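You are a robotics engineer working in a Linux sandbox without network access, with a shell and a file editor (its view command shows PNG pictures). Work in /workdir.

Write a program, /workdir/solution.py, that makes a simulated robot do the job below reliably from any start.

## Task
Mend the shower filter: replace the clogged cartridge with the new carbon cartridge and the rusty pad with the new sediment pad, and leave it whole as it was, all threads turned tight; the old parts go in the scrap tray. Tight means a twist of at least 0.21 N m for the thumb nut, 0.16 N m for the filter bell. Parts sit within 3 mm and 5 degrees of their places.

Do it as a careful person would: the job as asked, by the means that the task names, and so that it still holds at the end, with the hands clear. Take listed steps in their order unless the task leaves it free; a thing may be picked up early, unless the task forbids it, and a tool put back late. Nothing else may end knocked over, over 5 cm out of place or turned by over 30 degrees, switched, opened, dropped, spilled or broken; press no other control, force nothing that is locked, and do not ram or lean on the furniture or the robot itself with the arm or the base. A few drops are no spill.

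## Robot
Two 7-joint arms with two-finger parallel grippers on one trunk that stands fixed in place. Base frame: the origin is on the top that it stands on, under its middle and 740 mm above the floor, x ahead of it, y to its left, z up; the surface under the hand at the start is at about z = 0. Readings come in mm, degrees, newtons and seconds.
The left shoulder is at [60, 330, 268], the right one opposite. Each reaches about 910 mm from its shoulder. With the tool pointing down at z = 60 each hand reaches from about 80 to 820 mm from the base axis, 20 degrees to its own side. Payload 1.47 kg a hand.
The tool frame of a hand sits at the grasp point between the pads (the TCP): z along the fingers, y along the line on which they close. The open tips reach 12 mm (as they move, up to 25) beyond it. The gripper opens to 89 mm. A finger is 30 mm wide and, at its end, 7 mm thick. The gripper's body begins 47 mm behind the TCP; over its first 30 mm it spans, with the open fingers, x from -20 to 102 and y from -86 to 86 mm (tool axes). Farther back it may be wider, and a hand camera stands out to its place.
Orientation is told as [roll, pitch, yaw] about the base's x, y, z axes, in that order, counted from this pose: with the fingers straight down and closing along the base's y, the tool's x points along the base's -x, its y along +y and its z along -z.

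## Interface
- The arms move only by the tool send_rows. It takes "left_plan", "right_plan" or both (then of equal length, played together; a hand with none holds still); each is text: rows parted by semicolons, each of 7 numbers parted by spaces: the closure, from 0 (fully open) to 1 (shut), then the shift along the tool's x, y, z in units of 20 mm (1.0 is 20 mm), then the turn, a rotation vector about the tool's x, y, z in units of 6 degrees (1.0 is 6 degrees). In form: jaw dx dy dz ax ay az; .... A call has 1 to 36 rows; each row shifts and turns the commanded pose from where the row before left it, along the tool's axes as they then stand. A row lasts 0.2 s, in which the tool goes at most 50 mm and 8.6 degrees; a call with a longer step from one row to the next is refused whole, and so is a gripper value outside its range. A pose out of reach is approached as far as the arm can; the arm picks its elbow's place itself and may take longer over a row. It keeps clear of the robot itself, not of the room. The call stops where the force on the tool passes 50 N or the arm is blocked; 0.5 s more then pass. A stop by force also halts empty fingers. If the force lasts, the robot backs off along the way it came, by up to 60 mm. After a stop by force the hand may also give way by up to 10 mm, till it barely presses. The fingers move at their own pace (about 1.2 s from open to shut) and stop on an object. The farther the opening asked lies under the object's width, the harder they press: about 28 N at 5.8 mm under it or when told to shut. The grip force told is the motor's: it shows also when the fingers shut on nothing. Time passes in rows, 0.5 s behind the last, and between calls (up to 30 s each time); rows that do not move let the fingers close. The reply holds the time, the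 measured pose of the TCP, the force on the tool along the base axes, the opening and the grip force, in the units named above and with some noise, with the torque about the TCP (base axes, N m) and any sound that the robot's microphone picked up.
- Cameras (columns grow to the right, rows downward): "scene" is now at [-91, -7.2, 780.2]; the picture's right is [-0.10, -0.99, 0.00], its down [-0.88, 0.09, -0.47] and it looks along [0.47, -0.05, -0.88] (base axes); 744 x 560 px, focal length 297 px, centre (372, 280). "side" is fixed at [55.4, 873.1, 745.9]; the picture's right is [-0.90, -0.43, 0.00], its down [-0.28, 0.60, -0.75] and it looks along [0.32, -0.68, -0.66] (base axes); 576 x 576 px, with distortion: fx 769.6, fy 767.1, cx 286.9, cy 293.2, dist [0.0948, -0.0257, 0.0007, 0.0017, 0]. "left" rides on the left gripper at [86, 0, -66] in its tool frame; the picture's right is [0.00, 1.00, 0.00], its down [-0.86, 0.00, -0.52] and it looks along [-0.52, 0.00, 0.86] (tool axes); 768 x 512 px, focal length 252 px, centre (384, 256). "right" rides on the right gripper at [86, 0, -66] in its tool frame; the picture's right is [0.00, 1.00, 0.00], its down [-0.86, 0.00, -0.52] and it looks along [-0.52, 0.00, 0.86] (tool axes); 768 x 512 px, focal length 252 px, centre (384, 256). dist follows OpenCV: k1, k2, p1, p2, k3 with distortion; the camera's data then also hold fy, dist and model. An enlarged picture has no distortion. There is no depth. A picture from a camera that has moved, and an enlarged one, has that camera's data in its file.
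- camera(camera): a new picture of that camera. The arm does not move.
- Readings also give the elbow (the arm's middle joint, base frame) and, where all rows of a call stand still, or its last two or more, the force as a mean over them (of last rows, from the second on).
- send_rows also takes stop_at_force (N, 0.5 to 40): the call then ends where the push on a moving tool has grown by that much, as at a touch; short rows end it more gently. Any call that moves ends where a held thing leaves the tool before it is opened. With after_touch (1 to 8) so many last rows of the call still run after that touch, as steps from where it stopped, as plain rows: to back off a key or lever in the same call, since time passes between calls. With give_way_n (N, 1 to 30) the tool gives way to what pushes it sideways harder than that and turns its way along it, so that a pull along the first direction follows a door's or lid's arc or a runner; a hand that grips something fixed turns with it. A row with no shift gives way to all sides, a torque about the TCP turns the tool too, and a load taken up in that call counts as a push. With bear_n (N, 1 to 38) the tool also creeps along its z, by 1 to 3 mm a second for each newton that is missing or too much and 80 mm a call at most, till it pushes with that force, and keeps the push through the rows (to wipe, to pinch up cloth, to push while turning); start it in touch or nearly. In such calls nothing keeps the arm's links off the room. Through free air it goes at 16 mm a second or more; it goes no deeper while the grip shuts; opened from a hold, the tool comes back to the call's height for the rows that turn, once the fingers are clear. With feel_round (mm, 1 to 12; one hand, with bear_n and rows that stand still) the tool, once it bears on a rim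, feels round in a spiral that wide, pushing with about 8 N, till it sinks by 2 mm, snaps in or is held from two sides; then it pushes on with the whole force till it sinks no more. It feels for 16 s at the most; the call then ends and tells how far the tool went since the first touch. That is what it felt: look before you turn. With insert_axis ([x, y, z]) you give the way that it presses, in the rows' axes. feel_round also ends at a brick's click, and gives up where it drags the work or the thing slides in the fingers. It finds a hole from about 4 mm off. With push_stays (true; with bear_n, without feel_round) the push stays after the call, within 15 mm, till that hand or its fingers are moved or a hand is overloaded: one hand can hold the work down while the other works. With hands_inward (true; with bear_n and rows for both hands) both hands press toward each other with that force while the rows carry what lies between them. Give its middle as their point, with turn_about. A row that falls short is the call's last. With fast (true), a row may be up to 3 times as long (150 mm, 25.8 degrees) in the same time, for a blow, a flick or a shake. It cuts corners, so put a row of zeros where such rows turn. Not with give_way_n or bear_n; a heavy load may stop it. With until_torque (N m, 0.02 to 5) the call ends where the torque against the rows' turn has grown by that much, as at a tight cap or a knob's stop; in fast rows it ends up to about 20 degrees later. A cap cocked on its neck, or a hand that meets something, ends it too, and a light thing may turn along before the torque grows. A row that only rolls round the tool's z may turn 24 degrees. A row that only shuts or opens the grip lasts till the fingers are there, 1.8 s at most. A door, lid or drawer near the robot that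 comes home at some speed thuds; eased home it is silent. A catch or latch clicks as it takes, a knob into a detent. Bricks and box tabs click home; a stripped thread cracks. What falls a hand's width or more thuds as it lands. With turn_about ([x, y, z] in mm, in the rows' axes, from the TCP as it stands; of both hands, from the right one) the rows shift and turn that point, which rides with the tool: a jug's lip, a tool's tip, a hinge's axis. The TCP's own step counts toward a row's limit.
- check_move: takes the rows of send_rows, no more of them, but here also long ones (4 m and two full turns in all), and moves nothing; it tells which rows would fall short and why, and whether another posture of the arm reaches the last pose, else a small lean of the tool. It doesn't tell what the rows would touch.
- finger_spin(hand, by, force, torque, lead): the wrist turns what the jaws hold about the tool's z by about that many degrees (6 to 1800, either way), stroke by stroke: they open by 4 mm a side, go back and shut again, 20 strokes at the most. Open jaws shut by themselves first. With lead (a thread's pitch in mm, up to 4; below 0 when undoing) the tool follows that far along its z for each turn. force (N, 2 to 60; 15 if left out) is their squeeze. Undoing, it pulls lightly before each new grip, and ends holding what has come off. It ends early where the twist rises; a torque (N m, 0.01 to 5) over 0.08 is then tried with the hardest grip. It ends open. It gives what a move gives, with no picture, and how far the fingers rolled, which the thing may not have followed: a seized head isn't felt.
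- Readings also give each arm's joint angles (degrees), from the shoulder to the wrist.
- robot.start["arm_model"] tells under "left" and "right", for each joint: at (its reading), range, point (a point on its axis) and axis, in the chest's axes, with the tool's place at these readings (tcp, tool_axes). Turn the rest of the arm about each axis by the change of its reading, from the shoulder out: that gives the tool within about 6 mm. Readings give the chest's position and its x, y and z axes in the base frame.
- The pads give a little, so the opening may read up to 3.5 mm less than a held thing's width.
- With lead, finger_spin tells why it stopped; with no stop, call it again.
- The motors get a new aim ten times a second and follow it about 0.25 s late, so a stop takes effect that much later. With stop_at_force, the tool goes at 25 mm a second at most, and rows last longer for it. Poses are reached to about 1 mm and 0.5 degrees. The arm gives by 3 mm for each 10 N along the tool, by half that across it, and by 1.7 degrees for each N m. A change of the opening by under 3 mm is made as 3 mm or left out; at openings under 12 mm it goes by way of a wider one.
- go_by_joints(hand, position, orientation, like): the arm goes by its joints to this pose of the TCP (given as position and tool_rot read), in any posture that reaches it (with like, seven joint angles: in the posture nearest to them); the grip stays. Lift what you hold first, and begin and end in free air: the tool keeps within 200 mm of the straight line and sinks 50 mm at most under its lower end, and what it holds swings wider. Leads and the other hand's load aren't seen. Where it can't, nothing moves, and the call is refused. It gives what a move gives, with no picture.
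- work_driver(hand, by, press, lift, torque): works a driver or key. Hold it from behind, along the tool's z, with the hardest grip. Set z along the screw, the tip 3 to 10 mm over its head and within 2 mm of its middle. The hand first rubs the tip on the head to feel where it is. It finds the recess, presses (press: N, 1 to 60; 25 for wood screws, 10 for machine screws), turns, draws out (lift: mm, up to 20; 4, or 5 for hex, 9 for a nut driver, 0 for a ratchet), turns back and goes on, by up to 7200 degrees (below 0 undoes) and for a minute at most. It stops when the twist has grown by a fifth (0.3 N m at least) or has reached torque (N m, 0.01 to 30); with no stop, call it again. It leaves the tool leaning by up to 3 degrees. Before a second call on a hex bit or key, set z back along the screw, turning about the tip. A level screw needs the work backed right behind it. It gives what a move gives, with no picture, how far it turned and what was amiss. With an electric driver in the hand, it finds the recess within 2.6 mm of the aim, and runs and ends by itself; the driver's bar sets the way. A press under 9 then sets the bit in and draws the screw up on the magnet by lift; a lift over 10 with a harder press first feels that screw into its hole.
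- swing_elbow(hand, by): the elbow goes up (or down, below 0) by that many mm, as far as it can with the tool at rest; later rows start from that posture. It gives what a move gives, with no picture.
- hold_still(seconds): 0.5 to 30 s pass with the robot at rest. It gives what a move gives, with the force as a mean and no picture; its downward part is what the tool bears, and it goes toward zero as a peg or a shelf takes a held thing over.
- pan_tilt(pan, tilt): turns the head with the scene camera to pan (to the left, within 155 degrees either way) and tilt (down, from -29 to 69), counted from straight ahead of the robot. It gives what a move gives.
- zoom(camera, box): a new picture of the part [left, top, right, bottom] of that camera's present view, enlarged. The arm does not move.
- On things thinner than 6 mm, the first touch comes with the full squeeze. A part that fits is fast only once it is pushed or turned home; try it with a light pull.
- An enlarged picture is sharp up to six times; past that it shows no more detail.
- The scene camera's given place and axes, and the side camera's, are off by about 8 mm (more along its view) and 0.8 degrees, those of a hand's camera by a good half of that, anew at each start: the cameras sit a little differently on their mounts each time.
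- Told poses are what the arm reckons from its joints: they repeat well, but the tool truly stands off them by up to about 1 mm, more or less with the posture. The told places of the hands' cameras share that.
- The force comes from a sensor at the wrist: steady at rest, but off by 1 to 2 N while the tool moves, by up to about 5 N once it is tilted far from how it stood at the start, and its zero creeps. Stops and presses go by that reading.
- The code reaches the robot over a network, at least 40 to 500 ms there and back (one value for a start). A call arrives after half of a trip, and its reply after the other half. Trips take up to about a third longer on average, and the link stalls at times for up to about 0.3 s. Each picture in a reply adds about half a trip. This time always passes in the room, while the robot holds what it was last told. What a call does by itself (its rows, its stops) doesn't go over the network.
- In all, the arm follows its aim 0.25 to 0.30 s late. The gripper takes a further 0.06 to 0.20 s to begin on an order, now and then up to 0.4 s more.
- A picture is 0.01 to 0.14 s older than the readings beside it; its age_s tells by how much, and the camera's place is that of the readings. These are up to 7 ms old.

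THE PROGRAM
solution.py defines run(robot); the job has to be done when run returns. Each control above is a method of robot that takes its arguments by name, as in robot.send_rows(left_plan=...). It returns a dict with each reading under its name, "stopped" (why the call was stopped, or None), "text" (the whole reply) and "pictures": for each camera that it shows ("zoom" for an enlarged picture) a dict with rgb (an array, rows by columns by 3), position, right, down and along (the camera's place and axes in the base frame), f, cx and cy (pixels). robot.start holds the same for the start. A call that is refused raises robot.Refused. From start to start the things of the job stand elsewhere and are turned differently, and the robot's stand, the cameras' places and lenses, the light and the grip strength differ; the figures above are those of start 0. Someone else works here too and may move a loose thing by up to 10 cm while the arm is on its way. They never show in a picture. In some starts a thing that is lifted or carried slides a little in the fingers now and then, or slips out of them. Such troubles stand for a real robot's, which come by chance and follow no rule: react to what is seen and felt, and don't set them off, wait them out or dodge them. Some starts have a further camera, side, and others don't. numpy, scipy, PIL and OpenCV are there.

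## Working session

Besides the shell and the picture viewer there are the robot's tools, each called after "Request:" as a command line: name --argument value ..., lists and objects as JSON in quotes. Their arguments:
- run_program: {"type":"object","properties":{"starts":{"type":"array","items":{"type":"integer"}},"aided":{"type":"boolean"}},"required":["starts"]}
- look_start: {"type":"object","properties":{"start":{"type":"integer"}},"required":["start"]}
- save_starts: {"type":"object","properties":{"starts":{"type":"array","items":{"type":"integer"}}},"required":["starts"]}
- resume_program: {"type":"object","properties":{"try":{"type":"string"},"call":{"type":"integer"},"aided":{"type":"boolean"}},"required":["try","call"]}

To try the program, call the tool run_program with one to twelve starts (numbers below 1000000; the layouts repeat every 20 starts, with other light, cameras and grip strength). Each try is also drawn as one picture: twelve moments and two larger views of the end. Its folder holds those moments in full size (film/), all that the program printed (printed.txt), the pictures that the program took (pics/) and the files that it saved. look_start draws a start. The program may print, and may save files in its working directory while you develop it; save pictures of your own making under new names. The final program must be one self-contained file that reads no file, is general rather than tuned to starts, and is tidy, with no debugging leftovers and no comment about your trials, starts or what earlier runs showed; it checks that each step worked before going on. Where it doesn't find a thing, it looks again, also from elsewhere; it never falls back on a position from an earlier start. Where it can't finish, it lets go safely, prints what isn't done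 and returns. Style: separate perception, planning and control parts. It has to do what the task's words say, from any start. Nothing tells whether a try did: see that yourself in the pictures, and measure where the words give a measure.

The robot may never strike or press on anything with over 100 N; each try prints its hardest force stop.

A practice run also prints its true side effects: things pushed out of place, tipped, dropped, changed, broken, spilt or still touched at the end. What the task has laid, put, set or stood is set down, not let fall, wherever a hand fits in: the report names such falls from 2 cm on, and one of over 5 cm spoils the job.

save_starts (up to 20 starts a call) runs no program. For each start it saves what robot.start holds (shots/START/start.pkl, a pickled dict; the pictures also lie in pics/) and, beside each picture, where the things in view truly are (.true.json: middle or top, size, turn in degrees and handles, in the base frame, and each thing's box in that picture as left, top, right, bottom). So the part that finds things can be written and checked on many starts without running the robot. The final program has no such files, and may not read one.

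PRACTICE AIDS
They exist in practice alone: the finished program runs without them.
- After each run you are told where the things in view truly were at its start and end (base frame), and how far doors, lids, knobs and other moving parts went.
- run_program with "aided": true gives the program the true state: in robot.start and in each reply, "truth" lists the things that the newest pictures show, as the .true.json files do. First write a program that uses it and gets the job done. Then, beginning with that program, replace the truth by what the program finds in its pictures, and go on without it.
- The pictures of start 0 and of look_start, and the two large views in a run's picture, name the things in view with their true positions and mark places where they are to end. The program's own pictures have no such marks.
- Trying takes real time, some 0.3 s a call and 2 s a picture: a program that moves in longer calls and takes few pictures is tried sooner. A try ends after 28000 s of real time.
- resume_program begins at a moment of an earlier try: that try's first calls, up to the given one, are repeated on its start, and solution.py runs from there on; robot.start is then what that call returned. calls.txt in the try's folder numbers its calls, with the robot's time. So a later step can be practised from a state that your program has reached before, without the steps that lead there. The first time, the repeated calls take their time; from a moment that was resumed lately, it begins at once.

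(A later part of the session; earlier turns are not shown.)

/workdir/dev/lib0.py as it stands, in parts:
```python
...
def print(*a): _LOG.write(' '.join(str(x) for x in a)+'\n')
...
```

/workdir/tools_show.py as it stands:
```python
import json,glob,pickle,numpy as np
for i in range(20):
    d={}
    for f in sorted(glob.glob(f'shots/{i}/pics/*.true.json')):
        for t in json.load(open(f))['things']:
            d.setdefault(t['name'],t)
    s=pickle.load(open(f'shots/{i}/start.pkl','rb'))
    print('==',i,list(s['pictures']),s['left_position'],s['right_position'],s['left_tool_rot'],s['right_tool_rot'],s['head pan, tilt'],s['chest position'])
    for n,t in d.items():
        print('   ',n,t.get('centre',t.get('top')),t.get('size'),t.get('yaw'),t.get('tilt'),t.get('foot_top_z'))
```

View /workdir/v/a.png

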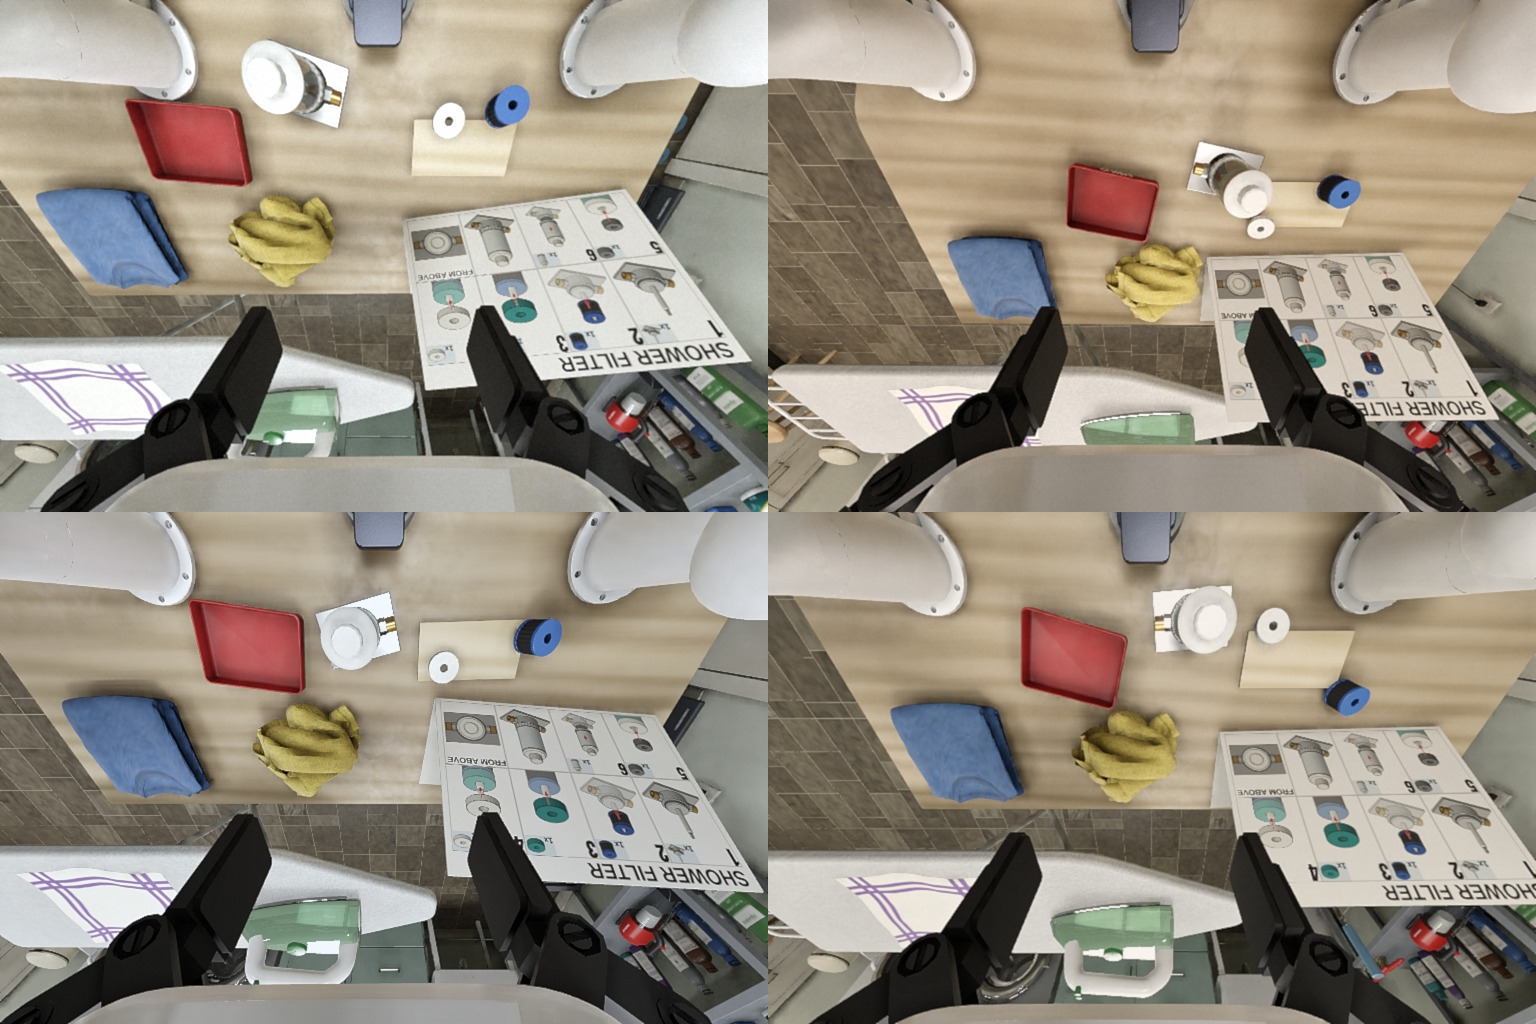

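```bash
cd /workdir && ls && cat dev/lib0.py && cat dev/e7.py
```

```text
dev
pics
runs
shots
solution.py
start0
tools_show.py
v
import numpy as np, math, pickle
from scipy.spatial.transform import Rotation as Rot
R0=np.diag([-1.,1,-1])
def rpy2R(r): return Rot.from_euler('xyz',r,degrees=True).as_matrix()@R0
def down(yaw): return rpy2R([0,0,yaw])
_LOG=open('log.txt','w',buffering=1)
def print(*a): _LOG.write(' '.join(str(x) for x in a)+'\n')
class Bot:
    def __init__(s,robot):
        s.r=robot; s.last=robot.start; s.jaw={h:(0.0 if robot.start[h+'_grip_width']>85 else 1.0) for h in('left','right')}; s.truth={}
        s.upd(robot.start)
    def upd(s,r):
        if 'left_position' in r: s.last=r
        for t in r.get('truth',[]): s.truth[t['name']]=t
    def call(s,name,h=None,tag='',**k):
        r=getattr(s.r,name)(**k); s.upd(r)
        if h and h+'_position' in r:
            std={'t','stopped','text','truth','pictures','chest position','chest axes','head pan, tilt'}
            ex={a:b for a,b in r.items() if a not in std and not a.startswith(('left_','right_','left j','right j'))}
            print(f"{tag or name} t={r['t']} p={r[h+'_position']} r={r[h+'_tool_rot']} F={r[h+'_contact_force']} T={r[h+'_ft_torque']} j7={r[h+'_joint angles'][6]} w={r[h+'_grip_width']} g={r[h+'_grip_force']} stop={(r['stopped'] or '')[-110:-50] if len(r['stopped'] or '')>120 else r['stopped'] or ''} {({k[:40]:str(v)[:90] for k,v in ex.items() if not k.startswith('stopped in')}) or ''}".replace(', ',','))
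        return r
    def pose(s,h): return np.array(s.last[h+'_position'],float),rpy2R(s.last[h+'_tool_rot'])
    def rows(s,h,p,R,step=45,turn=8,jaw=None):
        p0,Ra=s.pose(h); jaw=s.jaw[h] if jaw is None else jaw
        rv=Rot.from_matrix(Ra.T@R).as_rotvec(); d=np.array(p,float)-p0
        n=max(1,math.ceil(np.linalg.norm(d)/step),math.ceil(np.degrees(np.linalg.norm(rv))/turn))
        out=[]
        for i in range(n):
            Ri=Ra@Rot.from_rotvec(rv*i/n).as_matrix()
            out.append([jaw,*(Ri.T@d/n/20),*(np.degrees(rv)/n/6)])
        return out
    def txt(s,rows): return ';'.join(' '.join(f'{v:.4f}' for v in r) for r in rows)
    def send(s,h,rows,tag='',**k):
        s.jaw[h]=rows[-1][0]
        return s.call('send_rows',h,tag,**{h+'_plan':s.txt(rows)},**k)
    def move(s,h,p,R=None,step=45,turn=8,jaw=None,tag='move',**k):
        if R is None: R=s.pose(h)[1]
        rows=s.rows(h,p,R,step,turn,jaw)
        for i in range(0,len(rows),36): r=s.send(h,rows[i:i+36],tag,**k)
        return r
    def grip(s,h,jaw): return s.send(h,[[jaw,0,0,0,0,0,0]],f'grip{jaw:.2f}')
    def cam(s,c): return s.call('camera',camera=c)['pictures'][c]
    def zoom(s,c,box): return s.call('zoom',camera=c,box=[int(b) for b in box])['pictures']['zoom']
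    def show(s,*names):
        for n in names:
            t=s.truth.get(n)
            if t: print('   T',n,t['centre'],t['yaw'],t['tilt'],t['foot_top_z'])
def proj(p,X):
    d=np.array(X,float)-p['position']
    return np.array([p['cx']+p['f']*(d@p['right'])/(d@p['along']),p['cy']+p['f']*(d@p['down'])/(d@p['along'])])
SH={'left':np.array([60,330.]),'right':np.array([60,-330.])}; SG={'left':1,'right':-1}
def wrap(a): return (a+180)%360-180
def radial(h,p): d=np.array(p[:2])-SH[h]; return math.degrees(math.atan2(d[1],d[0]))
def Raz(az): return down(az-180)
def az_now(b,h):
    p,R=b.pose(h); a=math.degrees(math.atan2(R[1,0],R[0,0])); g=radial(h,p)+SG[h]*b.last[h+'_joint angles'][6]
    return g+wrap(a-g)
def path_rows(b,h,pts,step=45,turn=8,jaw=None):
    p,R=b.pose(h); az=az_now(b,h); jaw=b.jaw[h] if jaw is None else jaw; rows=[]
    for q,a in pts:
        q=np.array(q,float); n=max(1,math.ceil(np.linalg.norm(q-p)/step),math.ceil(abs(a-az)/turn)); p0,a0=p,az
        for i in range(1,n+1):
            pi=p0+(q-p0)*i/n; Ri=Raz(a0+(a-a0)*i/n)
            rows.append([jaw,*(R.T@(pi-p)/20),*(np.degrees(Rot.from_matrix(R.T@Ri).as_rotvec())/6)]); p,R=pi,Ri
        az=a
    return rows
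def go(b,h,p,az=None,step=45,turn=8,jaw=None,tag='go',**k):
    az=az_now(b,h) if az is None else az
    rows=path_rows(b,h,[(p,az)],step,turn,jaw)
    for i in range(0,len(rows),36): r=b.send(h,rows[i:i+36],tag,**k)
    if any('out of reach' in a for a in r): raise RuntimeError('reach')
    return r
def settle(b,h,p,az=None):
    for i in range(2):
        if np.linalg.norm((b.pose(h)[0]-p)[:2])<0.6: break
        az=az_now(b,h) if az is None else az
        b.send(h,path_rows(b,h,[(p,az)])+[[b.jaw[h],0,0,0,0,0,0]],'settle')
import json
def run(robot):
    b=Bot(robot); meta=[]
    def note(tag,h):
        meta.append(dict(tag=tag,hand=h,p=b.last[h+'_position'],r=b.last[h+'_tool_rot'],w=b.last[h+'_grip_width'],truth=dict(b.truth))); json.dump(meta,open('meta.json','w'))
    def cam(tag,h): v=b.cam(h); note(tag,h); return v
    def zoom(tag,h,box): v=b.zoom(h,box); note(tag,h); return v
    def still(h): b.send(h,[[b.jaw[h],0,0,0,0,0,0]],'still')
    def polar(h,p,rel,jaw=None):
        p0=b.pose(h)[0]; r0=az_now(b,h)-radial(h,p0); pts=[]
        a0,a1=radial(h,p0),radial(h,p); d0,d1=np.linalg.norm(p0[:2]-SH[h]),np.linalg.norm(np.array(p[:2])-SH[h])
        n=max(1,math.ceil(np.linalg.norm(np.array(p)-p0)/60))
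        for i in range(1,n+1):
            t=i/n; q=p0+(np.array(p)-p0)*t; d=np.linalg.norm(q[:2]-SH[h]); m=min(d0,d1,280)
            if d<m: q[:2]=SH[h]+(q[:2]-SH[h])*m/d
            pts.append((q,radial(h,q)+r0+(rel-r0)*t))
        rows=path_rows(b,h,pts,jaw=jaw); rows+=[[rows[-1][0],0,0,0,0,0,0]]
        for i in range(0,len(rows),36): r=b.send(h,rows[i:i+36],'polar')
        if any('out of reach' in a for a in r) or r['stopped']: raise RuntimeError('reach')
    def park(h):
        p=b.pose(h)[0]; go(b,h,[p[0],p[1],420]); polar(h,[200,SG[h]*630,450],-SG[h]*90)
    def near(tag,h,X,half):
        p,R=b.pose(h); o=p+R@[86,0,-66]; d=R.T@(np.array(X)-o); a=np.array([-0.5167,0,0.8561]); dn=np.array([-0.8561,0,-0.5167])
        u,v=384+252*d[1]/(d@a),256+252*(d@dn)/(d@a); s=252*half/(d@a)
        zoom(tag,h,[max(0,u-1.5*s),max(0,v-s),min(768,u+1.5*s),min(512,v+s)])
    park('left'); h='right'; p=b.pose(h)[0]; go(b,h,[p[0],p[1],420]); polar(h,[220,0,400],180-radial(h,[220,0]))
    cam('over',h); zoom('overR',h,[40,20,460,300]); zoom('overL',h,[320,20,740,300])
    b.cam('scene'); note('scene',h)
    x,y,_=b.truth['filter head']['centre']
    def calib(h):
        for rel,z,off in ((90,310,0),(90,215,0),(0,215,0),(-90,215,0),(-90,235,70)):
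            rel*=-SG[h]; q=np.array([x,y,z],float)+Raz(radial(h,[x,y])+rel)@[0,off,0]
            if np.linalg.norm(q[:2]-SH[h])<np.linalg.norm([x,y]-SH[h]): q=2*np.array([x,y,z])-q
            polar(h,q,rel); near('cal',h,[x,y,120],70)
    def spares(h):
        for n in ('new carbon cartridge','new sediment pad'):
            c=b.truth[n]['centre']; d=np.linalg.norm(c[:2]-SH[h])
            if not 240<d<740: continue
            rel=-90 if (h=='right' and c[0]<260) else (90 if h=='right' else -110)
            try:
                p=b.pose(h)[0]; go(b,h,[p[0],p[1],240]); polar(h,[c[0],c[1],240],rel,jaw=0.15); cam('mid',h)
                go(b,h,[c[0],c[1],c[2]+95]); still(h); near(n,h,c,50); go(b,h,[c[0],c[1],240])
            except RuntimeError: print('no reach',n)
    if np.linalg.norm([x,y]-SH[h])<300 :
        spares(h); park(h); h='left'; polar(h,[x,y,400],-90); calib(h)
    else:
        calib(h); spares(h)
    p=b.pose(h)[0]; go(b,h,[p[0],p[1],240]); polar(h,[x,y,240],SG[h]*-30,jaw=0.4)
    b.cam(h); note('mid',h); x,y,_=b.truth['filter head']['centre']
    go(b,h,[x,y,176],step=20); settle(b,h,np.array([x,y,176.])); b.grip(h,1)
    def T(): b.zoom('scene',[300,200,400,300]); b.cam('scene'); note('z',h); note('scene',h); b.show('filter bell','filter head')
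    opts=dict(bear_n=8,give_way_n=2) if x%2 else dict(bear_n=8)
    print('OPTS',opts)
    b.send(h,[[1,0,0,0,0,0,0]]*3,'press',**opts)
    for i in range(8): b.send(h,[[1,0,0,0,0,0,-2/6]]*2,'undo',**opts)
    b.cam('scene'); note('scene',h); b.show('filter bell','filter head')
    b.grip(h,0.45); go(b,h,[x,y,176])
    r=b.call('finger_spin',h,hand=h,by=120,lead=2.5,force=25,torque=0.28); b.jaw[h]=0.45; print(r['stopped'])
    b.cam('scene'); note('scene',h); b.show('filter bell','filter head')
    go(b,h,[x,y,176]); b.grip(h,1)
    for i in range(6): b.send(h,[[1,0,0,0,0,0,-2/6]]*2,'undo')
    b.cam('scene'); note('scene',h); b.show('filter bell','filter head')
    b.grip(h,0.4); go(b,h,[x,y,250])
```

```bash
cd /workdir && ls runs runs/010_start7 runs/010_start7/pics && cat shots/0/pics/000_scene.true.json | head -150
```

```text
runs:
002_start0
003_start0
004_start0
005_start0
006_start0
007_start0
008_start0
009_start0
010_start12
010_start13
010_start7
010_start9

runs/010_start7:
calls.txt
film
film.png
log.txt
meta.json
pics
printed.txt
solution.py

runs/010_start7/pics:
000_left.json
000_left.png
000_right.json
000_right.png
000_scene.json
000_scene.png
000_side.json
000_side.png
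008_right.json
008_right.png
009_zoom.json
009_zoom.png
010_zoom.json
010_zoom.png
012_scene.json
012_scene.png
018_right.json
018_right.png
022_zoom.json
022_zoom.png
031_zoom.json
031_zoom.png
033_zoom.json
033_zoom.png
036_zoom.json
036_zoom.png
038_zoom.json
038_zoom.png
041_zoom.json
041_zoom.png
045_left.json
045_left.png
061_scene.json
061_scene.png
066_scene.json
066_scene.png
076_scene.json
076_scene.png
{"time_s": 0.0, "things": [{"name": "filter head", "centre": [205.0, 23.0, 64.0], "size": [120.0, 84.0, 128.0], "yaw": -45.0, "tilt": 0, "foot_top_z": [0.0, 128.0], "box": [333, 302, 383, 348]}, {"name": "new carbon cartridge", "centre": [231.0, 246.0, 27.0], "size": [50.0, 48.0, 42.0], "yaw": -54.0, "tilt": 16, "foot_top_z": [-2.0, 56.0], "box": [264, 308, 287, 328]}, {"name": "mineral ring", "centre": [205.0, 23.0, 96.0], "size": [50.0, 48.0, 16.0], "yaw": -45.0, "tilt": 0, "foot_top_z": [88.0, 104.0]}, {"name": "new sediment pad", "centre": [322.0, 256.0, 14.0], "size": [50.0, 48.0, 12.0], "yaw": 78.0, "tilt": 0, "foot_top_z": [8.0, 20.0], "box": [266, 282, 285, 299]}, {"name": "thumb nut", "centre": [205.0, 23.0, 123.0], "size": [30.0, 30.0, 14.0], "yaw": -45.0, "tilt": 0, "foot_top_z": [116.0, 130.0]}, {"name": "filter bell", "centre": [205.0, 23.0, 102.0], "size": [68.0, 66.0, 131.0], "yaw": -45.0, "tilt": 0, "foot_top_z": [36.0, 167.0], "box": [341, 290, 370, 330]}, {"name": "clogged cartridge", "centre": [205.0, 23.0, 67.0], "size": [50.0, 48.0, 42.0], "yaw": -45.0, "tilt": 0, "foot_top_z": [46.0, 88.0], "box": [349, 315, 367, 326]}, {"name": "rusty pad", "centre": [205.0, 23.0, 110.0], "size": [50.0, 48.0, 12.0], "yaw": -45.0, "tilt": 0, "foot_top_z": [104.0, 116.0]}, {"name": "scrap", "top": [285.0, -145.0, 4.0], "size": [154.0, 114.0], "yaw": -90.0},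 {"name": "scrap tray", "centre": [285.0, -145.0, 15.0], "size": [160.0, 120.0, 30.0], "yaw": -90.0, "tilt": 0, "foot_top_z": [0.0, 30.0], "box": [385, 267, 446, 312]}, {"name": "yellow t-shirt", "centre": [470.0, -46.0, 28.0], "corners": [[379.0, 32.0, 13.0], [454.0, -156.0, 11.0], [587.0, -94.0, 7.0], [475.0, 54.0, 38.0]], "top_z": 73.0, "own_corners": [[407.0, -28.0, 2.0], [436.0, -115.0, 2.0], [466.0, -142.0, 1.0], [426.0, 36.0, 1.0]], "lies_open": 0.2, "neck": [570.0, -67.0, 2.0], "box": [342, 211, 409, 268]}, {"name": "spares board", "centre": [294.0, 211.0, 4.0], "size": [170.0, 90.0, 8.0], "yaw": -77.0, "tilt": 0, "foot_top_z": [0.0, 8.0], "box": [260, 278, 324, 322]}, {"name": "folded blue t-shirt", "centre": [467.0, -375.0, 31.0], "size": [189.0, 229.0, 21.0], "yaw": -89.0, "tilt": 0, "foot_top_z": [21.0, 42.0], "box": [443, 202, 514, 261]}, {"name": "folded blue t-shirt", "centre": [477.0, -370.0, 10.0], "size": [189.0, 229.0, 21.0], "yaw": -91.0, "tilt": 0, "foot_top_z": [-2.0, 22.0], "box": [441, 212, 508, 263]}, {"name": "shower filter leaflet", "centre": [509.0, 392.0, 133.0], "size": [420.0, 193.0, 265.0], "yaw": -93.0, "tilt": 0, "foot_top_z": [0.0, 265.0], "box": [116, 165, 305, 272]}]}
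```

View /workdir/start0/pics/000_side.png

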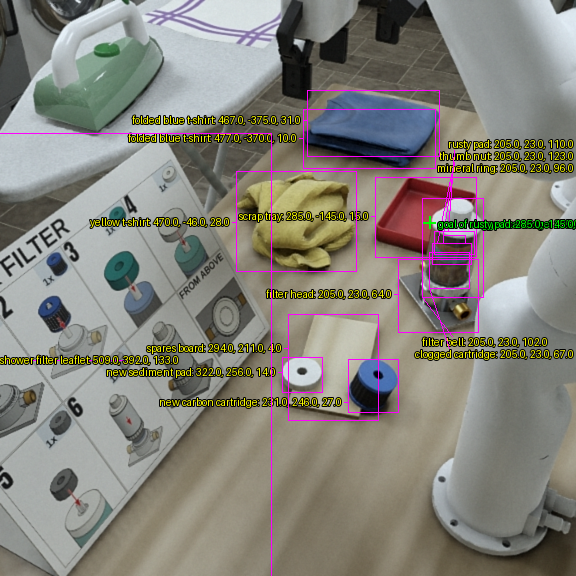

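```bash
cd /workdir && python3 dev/mont.py v/a.png 2 1 runs/010_start7/pics/008_right.png runs/010_start9/pics/008_right.png runs/010_start12/pics/008_right.png runs/010_start13/pics/008_right.png; cat dev/mont.py; python3 -c "
import json
for s in (7,9,12,13):
    m=json.load(open(f'runs/010_start{s}/meta.json'))
    print(s,[(e['tag'],e['hand']) for e in m])
"; ls runs/010_start9/pics runs/010_start12/pics runs/010_start13/pics | grep png | tr '\n' ' '; cat runs/010_start7/pics/009_zoom.json; python3 tools_show.py | head -60
```

```text
import sys
from PIL import Image
out=sys.argv[1]; cols=int(sys.argv[2]); scale=float(sys.argv[3]); fs=sys.argv[4:]
ims=[Image.open(f).convert('RGB') for f in fs]
ims=[im.resize((int(im.width*scale),int(im.height*scale)),Image.LANCZOS) for im in ims]
w=max(i.width for i in ims); h=max(i.height for i in ims)
o=Image.new('RGB',(cols*w,((len(ims)+cols-1)//cols)*h))
for k,im in enumerate(ims): o.paste(im,((k%cols)*w,(k//cols)*h))
o.save(out)
7 [('over', 'right'), ('overR', 'right'), ('overL', 'right'), ('scene', 'right'), ('mid', 'right'), ('new sediment pad', 'right'), ('cal', 'left'), ('cal', 'left'), ('cal', 'left'), ('cal', 'left'), ('cal', 'left'), ('mid', 'left'), ('scene', 'left'), ('scene', 'left'), ('scene', 'left')]
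9 [('over', 'right'), ('overR', 'right'), ('overL', 'right'), ('scene', 'right'), ('cal', 'right'), ('cal', 'right'), ('cal', 'right'), ('cal', 'right'), ('cal', 'right'), ('mid', 'right'), ('new carbon cartridge', 'right'), ('mid', 'right'), ('new sediment pad', 'right'), ('mid', 'right'), ('scene', 'right'), ('scene', 'right'), ('scene', 'right')]
12 [('over', 'right'), ('overR', 'right'), ('overL', 'right'), ('scene', 'right'), ('cal', 'right'), ('cal', 'right'), ('cal', 'right'), ('cal', 'right'), ('cal', 'right'), ('mid', 'right'), ('new sediment pad', 'right'), ('mid', 'right'), ('scene', 'right'), ('scene', 'right'), ('scene', 'right')]
13 [('over', 'right'), ('overR', 'right'), ('overL', 'right'), ('scene', 'right'), ('cal', 'right'), ('cal', 'right'), ('cal', 'right'), ('cal', 'right'), ('cal', 'right'), ('mid', 'right')]
000_left.png 000_right.png 000_scene.png 000_side.png 007_right.png 008_zoom.png 009_zoom.png 010_scene.png 012_zoom.png 014_zoom.png 017_zoom.png 019_zoom.png 022_zoom.png 028_right.png 031_zoom.png 036_right.png 051_scene.png 056_scene.png 066_scene.png 000_left.png 000_right.png 000_scene.png 000_side.png 006_right.png 007_zoom.png 008_zoom.png 009_scene.png 011_zoom.png 013_zoom.png 016_zoom.png 018_zoom.png 021_zoom.png 027_right.png 000_left.png 000_right.png 000_scene.png 000_side.png 006_right.png 007_zoom.png 008_zoom.png 009_scene.png 011_zoom.png 013_zoom.png 016_zoom.png 018_zoom.png 020_zoom.png 024_right.png 028_zoom.png 033_right.png 036_zoom.png 041_right.png 055_scene.png 060_scene.png 070_scene.png {"position": [133.3, 0.0, 468.4], "right": [0.004, 1.0, 0.0017], "down": [0.858, -0.0043, 0.5136], "along": [0.5136, -0.0006, -0.858], "f": 460.9, "cx": 629.0, "cy": 431.5, "age_s": 0.031}== 0 ['scene', 'right', 'left', 'side'] [365.6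, 139.8, 372.2] [364.3, -144.3, 322.8] [0.0, 0.0, 0.0] [0.2, 0.0, 0.0] [-6.0, 61.9] [-0.0, -0.0, 268.0]
    filter head [205.0, 23.0, 64.0] [120.0, 84.0, 128.0] -45.0 0 [0.0, 128.0]
    new carbon cartridge [231.0, 246.0, 27.0] [50.0, 48.0, 42.0] -54.0 16 [-2.0, 56.0]
    mineral ring [205.0, 23.0, 96.0] [50.0, 48.0, 16.0] -45.0 0 [88.0, 104.0]
    new sediment pad [322.0, 256.0, 14.0] [50.0, 48.0, 12.0] 78.0 0 [8.0, 20.0]
    thumb nut [205.0, 23.0, 123.0] [30.0, 30.0, 14.0] -45.0 0 [116.0, 130.0]
    filter bell [205.0, 23.0, 102.0] [68.0, 66.0, 131.0] -45.0 0 [36.0, 167.0]
    clogged cartridge [205.0, 23.0, 67.0] [50.0, 48.0, 42.0] -45.0 0 [46.0, 88.0]
    rusty pad [205.0, 23.0, 110.0] [50.0, 48.0, 12.0] -45.0 0 [104.0, 116.0]
    scrap [285.0, -145.0, 4.0] [154.0, 114.0] -90.0 None None
    scrap tray [285.0, -145.0, 15.0] [160.0, 120.0, 30.0] -90.0 0 [0.0, 30.0]
    yellow t-shirt [470.0, -46.0, 28.0] None None None None
    spares board [294.0, 211.0, 4.0] [170.0, 90.0, 8.0] -77.0 0 [0.0, 8.0]
    folded blue t-shirt [467.0, -375.0, 31.0] [189.0, 229.0, 21.0] -89.0 0 [21.0, 42.0]
    shower filter leaflet [509.0, 392.0, 133.0] [420.0, 193.0, 265.0] -93.0 0 [0.0, 265.0]
== 1 ['scene', 'right', 'left', 'side'] [399.8, 532.8, 331.3] [462.8, 5.0, 305.3] [0.0, 0.0, 0.0] [0.1, 0.0, -0.1] [26.9, 63.3] [0.0, 0.1, 267.8]
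    filter head [191.0, 174.0, 64.0] [120.0, 84.0, 128.0] -110.0 0 [0.0, 128.0]
    new carbon cartridge [238.0, 472.0, 29.0] [50.0, 48.0, 42.0] 54.0 0 [8.0, 50.0]
    mineral ring [191.0, 174.0, 96.0] [50.0, 48.0, 16.0] -110.0 0 [88.0, 104.0]
    new sediment pad [259.0, 381.0, 14.0] [50.0, 48.0, 12.0] 51.0 0 [8.0, 20.0]
    thumb nut [191.0, 174.0, 123.0] [30.0, 30.0, 14.0] -110.0 0 [116.0, 130.0]
    filter bell [191.0, 174.0, 102.0] [68.0, 66.0, 131.0] -110.0 0 [36.0, 167.0]
    clogged cartridge [191.0, 174.0, 67.0] [50.0, 48.0, 42.0] -110.0 0 [46.0, 88.0]
    rusty pad [191.0, 174.0, 110.0] [50.0, 48.0, 12.0] -110.0 0 [104.0, 116.0]
    scrap [276.0, 1.0, 4.0] [154.0, 114.0] -92.0 None None
    shower filter leaflet [491.0, 556.0, 133.0] [420.0, 193.0, 265.0] -93.0 0 [0.0, 265.0]
    yellow t-shirt [470.0, 104.0, 28.0] None None None None
    scrap tray [276.0, 1.0, 15.0] [160.0, 120.0, 30.0] -92.0 0 [0.0, 30.0]
    folded blue t-shirt [467.0, -225.0, 31.0] [189.0, 229.0, 21.0] -89.0 0 [21.0, 42.0]
    iron heat dial [820.0, 75.0, 218.0] None None None None
    spares board [269.0, 406.0, 4.0] [170.0, 90.0, 8.0] -86.0 0 [0.0, 8.0]
== 2 ['scene', 'right', 'left', 'side'] [376.2, 109.4, 315.0] [332.1, -207.6, 378.7] [0.0, 0.0, 0.0] [0.0, 0.0, 0.1] [6.8, 67.0] [-0.2, 0.0, 267.8]
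    filter head [171.0, -7.0, 64.0] [120.0, 84.0, 128.0] -84.0 0 [0.0, 128.0]
    new carbon cartridge [188.0, 243.0, 26.0] [50.0, 48.0, 42.0] -21.0 13 [-1.0, 53.0]
    mineral ring [171.0, -7.0, 96.0] [50.0, 48.0, 16.0] -84.0 0 [88.0, 104.0]
    new sediment pad [283.0, 197.0, 14.0] [50.0, 48.0, 12.0] 128.0 0 [8.0, 20.0]
    thumb nut [171.0, -7.0, 123.0] [30.0, 30.0, 14.0] -84.0 0 [116.0, 130.0]
    filter bell [171.0, -7.0, 102.0] [68.0, 66.0, 131.0] -84.0 0 [36.0, 167.0]
    clogged cartridge [171.0, -7.0, 67.0] [50.0, 48.0, 42.0] -84.0 0 [46.0, 88.0]
    rusty pad [171.0, -7.0, 110.0] [50.0, 48.0, 12.0] -84.0 0 [104.0, 116.0]
    scrap [232.0, -168.0, 4.0] [154.0, 114.0] -90.0 None None
    shower filter leaflet [455.0, 247.0, 133.0] [420.0, 193.0, 265.0] -90.0 0 [0.0, 265.0]
    spares board [245.0, 209.0, 4.0] [170.0, 90.0, 8.0] -94.0 0 [0.0, 8.0]
    yellow t-shirt [420.0, -96.0, 28.0] None None None None
    scrap tray [232.0, -168.0, 15.0] [160.0, 120.0, 30.0] -90.0 0 [0.0, 30.0]
    folded blue t-shirt [417.0, -425.0, 31.0] [189.0, 229.0, 21.0] -89.0 0 [21.0, 42.0]
== 3 ['scene', 'right', 'left', 'side'] [376.9, 268.3, 307.4] [459.4, -52.7, 342.5] [-0.1, 0.0, 0.0] [0.0, 0.1, 0.1] [19.7, 64.8] [0.1, 0.0, 267.9]
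    filter head [214.0, 71.0, 64.0] [120.0, 84.0, 128.0] -71.0 0 [0.0, 128.0]
    new carbon cartridge [231.0, 350.0, 26.0] [50.0, 48.0, 42.0] -110.0 13 [-1.0, 53.0]
    mineral ring [214.0, 71.0, 96.0] [50.0, 48.0, 16.0] -71.0 0 [88.0, 104.0]
    new sediment pad [311.0, 275.0, 14.0] [50.0, 48.0, 12.0] -57.0 0 [8.0, 20.0]
    thumb nut [214.0, 71.0, 123.0] [30.0, 30.0, 14.0] -71.0 0 [116.0, 130.0]
    filter bell [214.0, 71.0, 102.0] [68.0, 66.0, 131.0] -71.0 0 [36.0, 167.0]
    clogged cartridge [214.0, 71.0, 67.0] [50.0, 48.0, 42.0] -71.0 0 [46.0, 88.0]
    rusty pad [214.0, 71.0, 110.0] [50.0, 48.0, 12.0] -71.0 0 [104.0, 116.0]
    scrap [285.0, -95.0, 4.0] [154.0, 114.0] -90.0 None None
    shower filter leaflet [467.0, 351.0, 133.0] [420.0, 193.0, 265.0] -91.0 0 [0.0, 265.0]
    spares board [290.0, 291.0, 4.0] [170.0, 90.0, 8.0] -92.0 0 [0.0, 8.0]
    yellow t-shirt [470.0, 4.0, 28.0] None None None None
    scrap tray [285.0, -95.0, 15.0] [160.0, 120.0, 30.0] -90.0 0 [0.0, 30.0]Traceback (most recent call last):
  File "/workdir/dev/mont.py", line 4, in <module>
    ims=[Image.open(f).convert('RGB') for f in fs]
         ~~~~~~~~~~^^^
    fp = builtins.open(filename, "rb")
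FileNotFoundError: [Errno 2] No such file or directory: 'runs/010_start9/pics/008_right.png'
Traceback (most recent call last):
  File "/workdir/tools_show.py", line 10, in <module>
    print('   ',n,t.get('centre',t.get('top')),t.get('size'),t.get('yaw'),t.get('tilt'),t.get('foot_top_z'))
    ~~~~~^^^^^^^^^^^^^^^^^^^^^^^^^^^^^^^^^^^^^^^^^^^^^^^^^^^^^^^^^^^^^^^^^^^^^^^^^^^^^^^^^^^^^^^^^^^^^^^^^^^
BrokenPipeError: [Errno 32] Broken pipe
```

View /workdir/v/a.png

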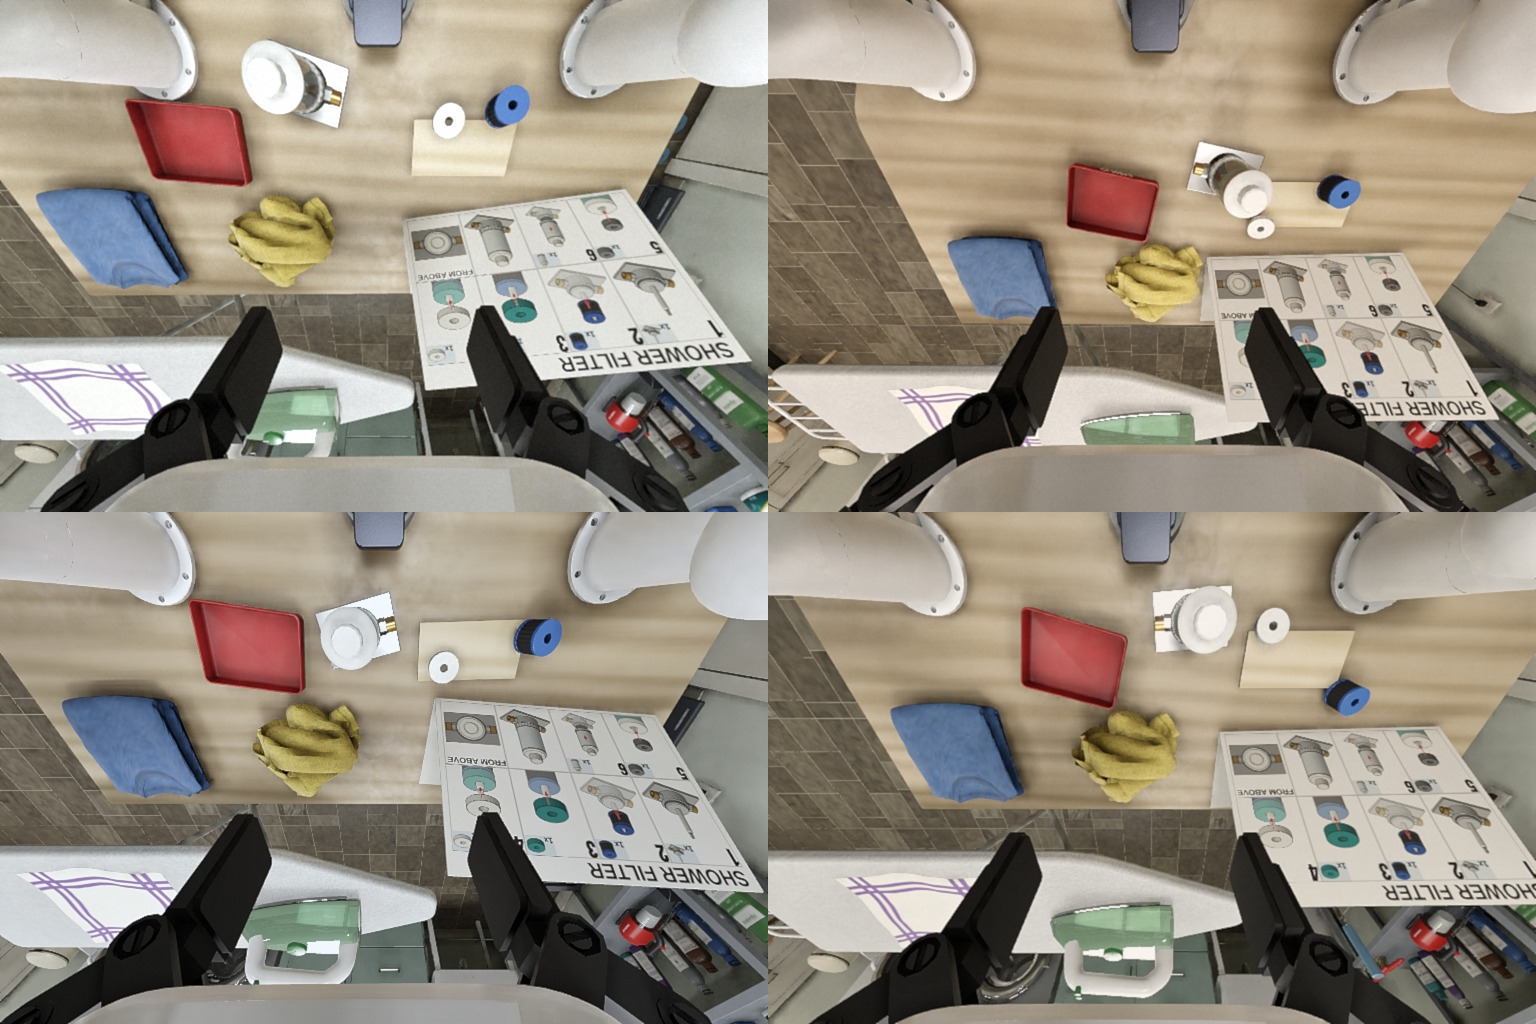

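```bash
cd /workdir && python3 dev/mont.py v/b.png 3 0.66 runs/010_start9/pics/0{11,13,16,18,20}_zoom.png runs/010_start9/pics/024_right.png runs/010_start9/pics/028_zoom.png runs/010_start9/pics/033_right.png runs/010_start9/pics/036_zoom.png runs/010_start7/pics/0{22,31,33}_zoom.png; ls runs/00[5-9]_start0/pics/*.png | tr '\n' ' '
```

```text
runs/005_start0/pics/000_left.png runs/005_start0/pics/000_right.png runs/005_start0/pics/000_scene.png runs/005_start0/pics/000_side.png runs/005_start0/pics/041_right.png runs/005_start0/pics/051_scene.png runs/005_start0/pics/063_scene.png runs/005_start0/pics/075_scene.png runs/005_start0/pics/087_scene.png runs/005_start0/pics/094_scene.png runs/005_start0/pics/098_right.png runs/005_start0/pics/099_zoom.png runs/006_start0/pics/102_zoom.png runs/006_start0/pics/103_right.png runs/006_start0/pics/108_right.png runs/006_start0/pics/109_zoom.png runs/006_start0/pics/118_scene.png runs/006_start0/pics/120_scene.png runs/006_start0/pics/127_scene.png runs/006_start0/pics/134_scene.png runs/006_start0/pics/141_scene.png runs/006_start0/pics/148_scene.png runs/006_start0/pics/155_scene.png runs/006_start0/pics/162_scene.png runs/006_start0/pics/169_scene.png runs/006_start0/pics/172_right.png runs/006_start0/pics/173_zoom.png runs/006_start0/pics/174_zoom.png runs/006_start0/pics/178_right.png runs/006_start0/pics/183_right.png runs/006_start0/pics/184_zoom.png runs/006_start0/pics/188_right.png runs/006_start0/pics/194_right.png runs/006_start0/pics/199_right.png runs/006_start0/pics/203_right.png runs/006_start0/pics/204_zoom.png runs/006_start0/pics/207_right.png runs/006_start0/pics/213_right.png runs/006_start0/pics/218_right.png runs/006_start0/pics/222_right.png runs/006_start0/pics/223_zoom.png runs/006_start0/pics/228_right.png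 runs/006_start0/pics/234_right.png runs/006_start0/pics/238_right.png runs/006_start0/pics/243_right.png runs/006_start0/pics/244_zoom.png runs/006_start0/pics/245_zoom.png runs/007_start0/pics/250_zoom.png runs/007_start0/pics/251_right.png runs/007_start0/pics/254_right.png runs/007_start0/pics/255_zoom.png runs/007_start0/pics/257_right.png runs/007_start0/pics/258_zoom.png runs/007_start0/pics/262_zoom.png runs/008_start0/pics/268_zoom.png runs/008_start0/pics/269_right.png runs/008_start0/pics/274_zoom.png runs/008_start0/pics/275_right.png runs/008_start0/pics/278_right.png runs/008_start0/pics/281_right.png runs/008_start0/pics/284_zoom.png runs/008_start0/pics/290_zoom.png runs/008_start0/pics/291_right.png runs/008_start0/pics/294_right.png runs/008_start0/pics/297_right.png runs/008_start0/pics/300_zoom.png runs/008_start0/pics/307_zoom.png runs/008_start0/pics/308_right.png runs/008_start0/pics/310_right.png runs/008_start0/pics/313_right.png runs/008_start0/pics/316_zoom.png runs/008_start0/pics/323_zoom.png runs/008_start0/pics/324_right.png runs/008_start0/pics/326_right.png runs/008_start0/pics/328_scene.png runs/008_start0/pics/333_scene.png runs/008_start0/pics/338_scene.png runs/008_start0/pics/343_scene.png runs/008_start0/pics/348_scene.png runs/009_start0/pics/352_scene.png runs/009_start0/pics/358_scene.png runs/009_start0/pics/364_scene.png runs/009_start0/pics/370_scene.png runs/009_start0/pics/376_scene.png runs/009_start0/pics/382_scene.png runs/009_start0/pics/386_scene.png runs/009_start0/pics/387_scene.png runs/009_start0/pics/390_scene.png runs/009_start0/pics/392_right.png runs/009_start0/pics/393_zoom.png runs/009_start0/pics/399_right.png runs/009_start0/pics/400_zoom.png runs/009_start0/pics/402_scene.png runs/009_start0/pics/404_scene.png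 runs/009_start0/pics/406_scene.png runs/009_start0/pics/412_scene.png runs/009_start0/pics/418_scene.png runs/009_start0/pics/424_scene.png runs/009_start0/pics/428_scene.png runs/009_start0/pics/432_scene.png runs/009_start0/pics/434_scene.png runs/009_start0/pics/437_scene.png 
```

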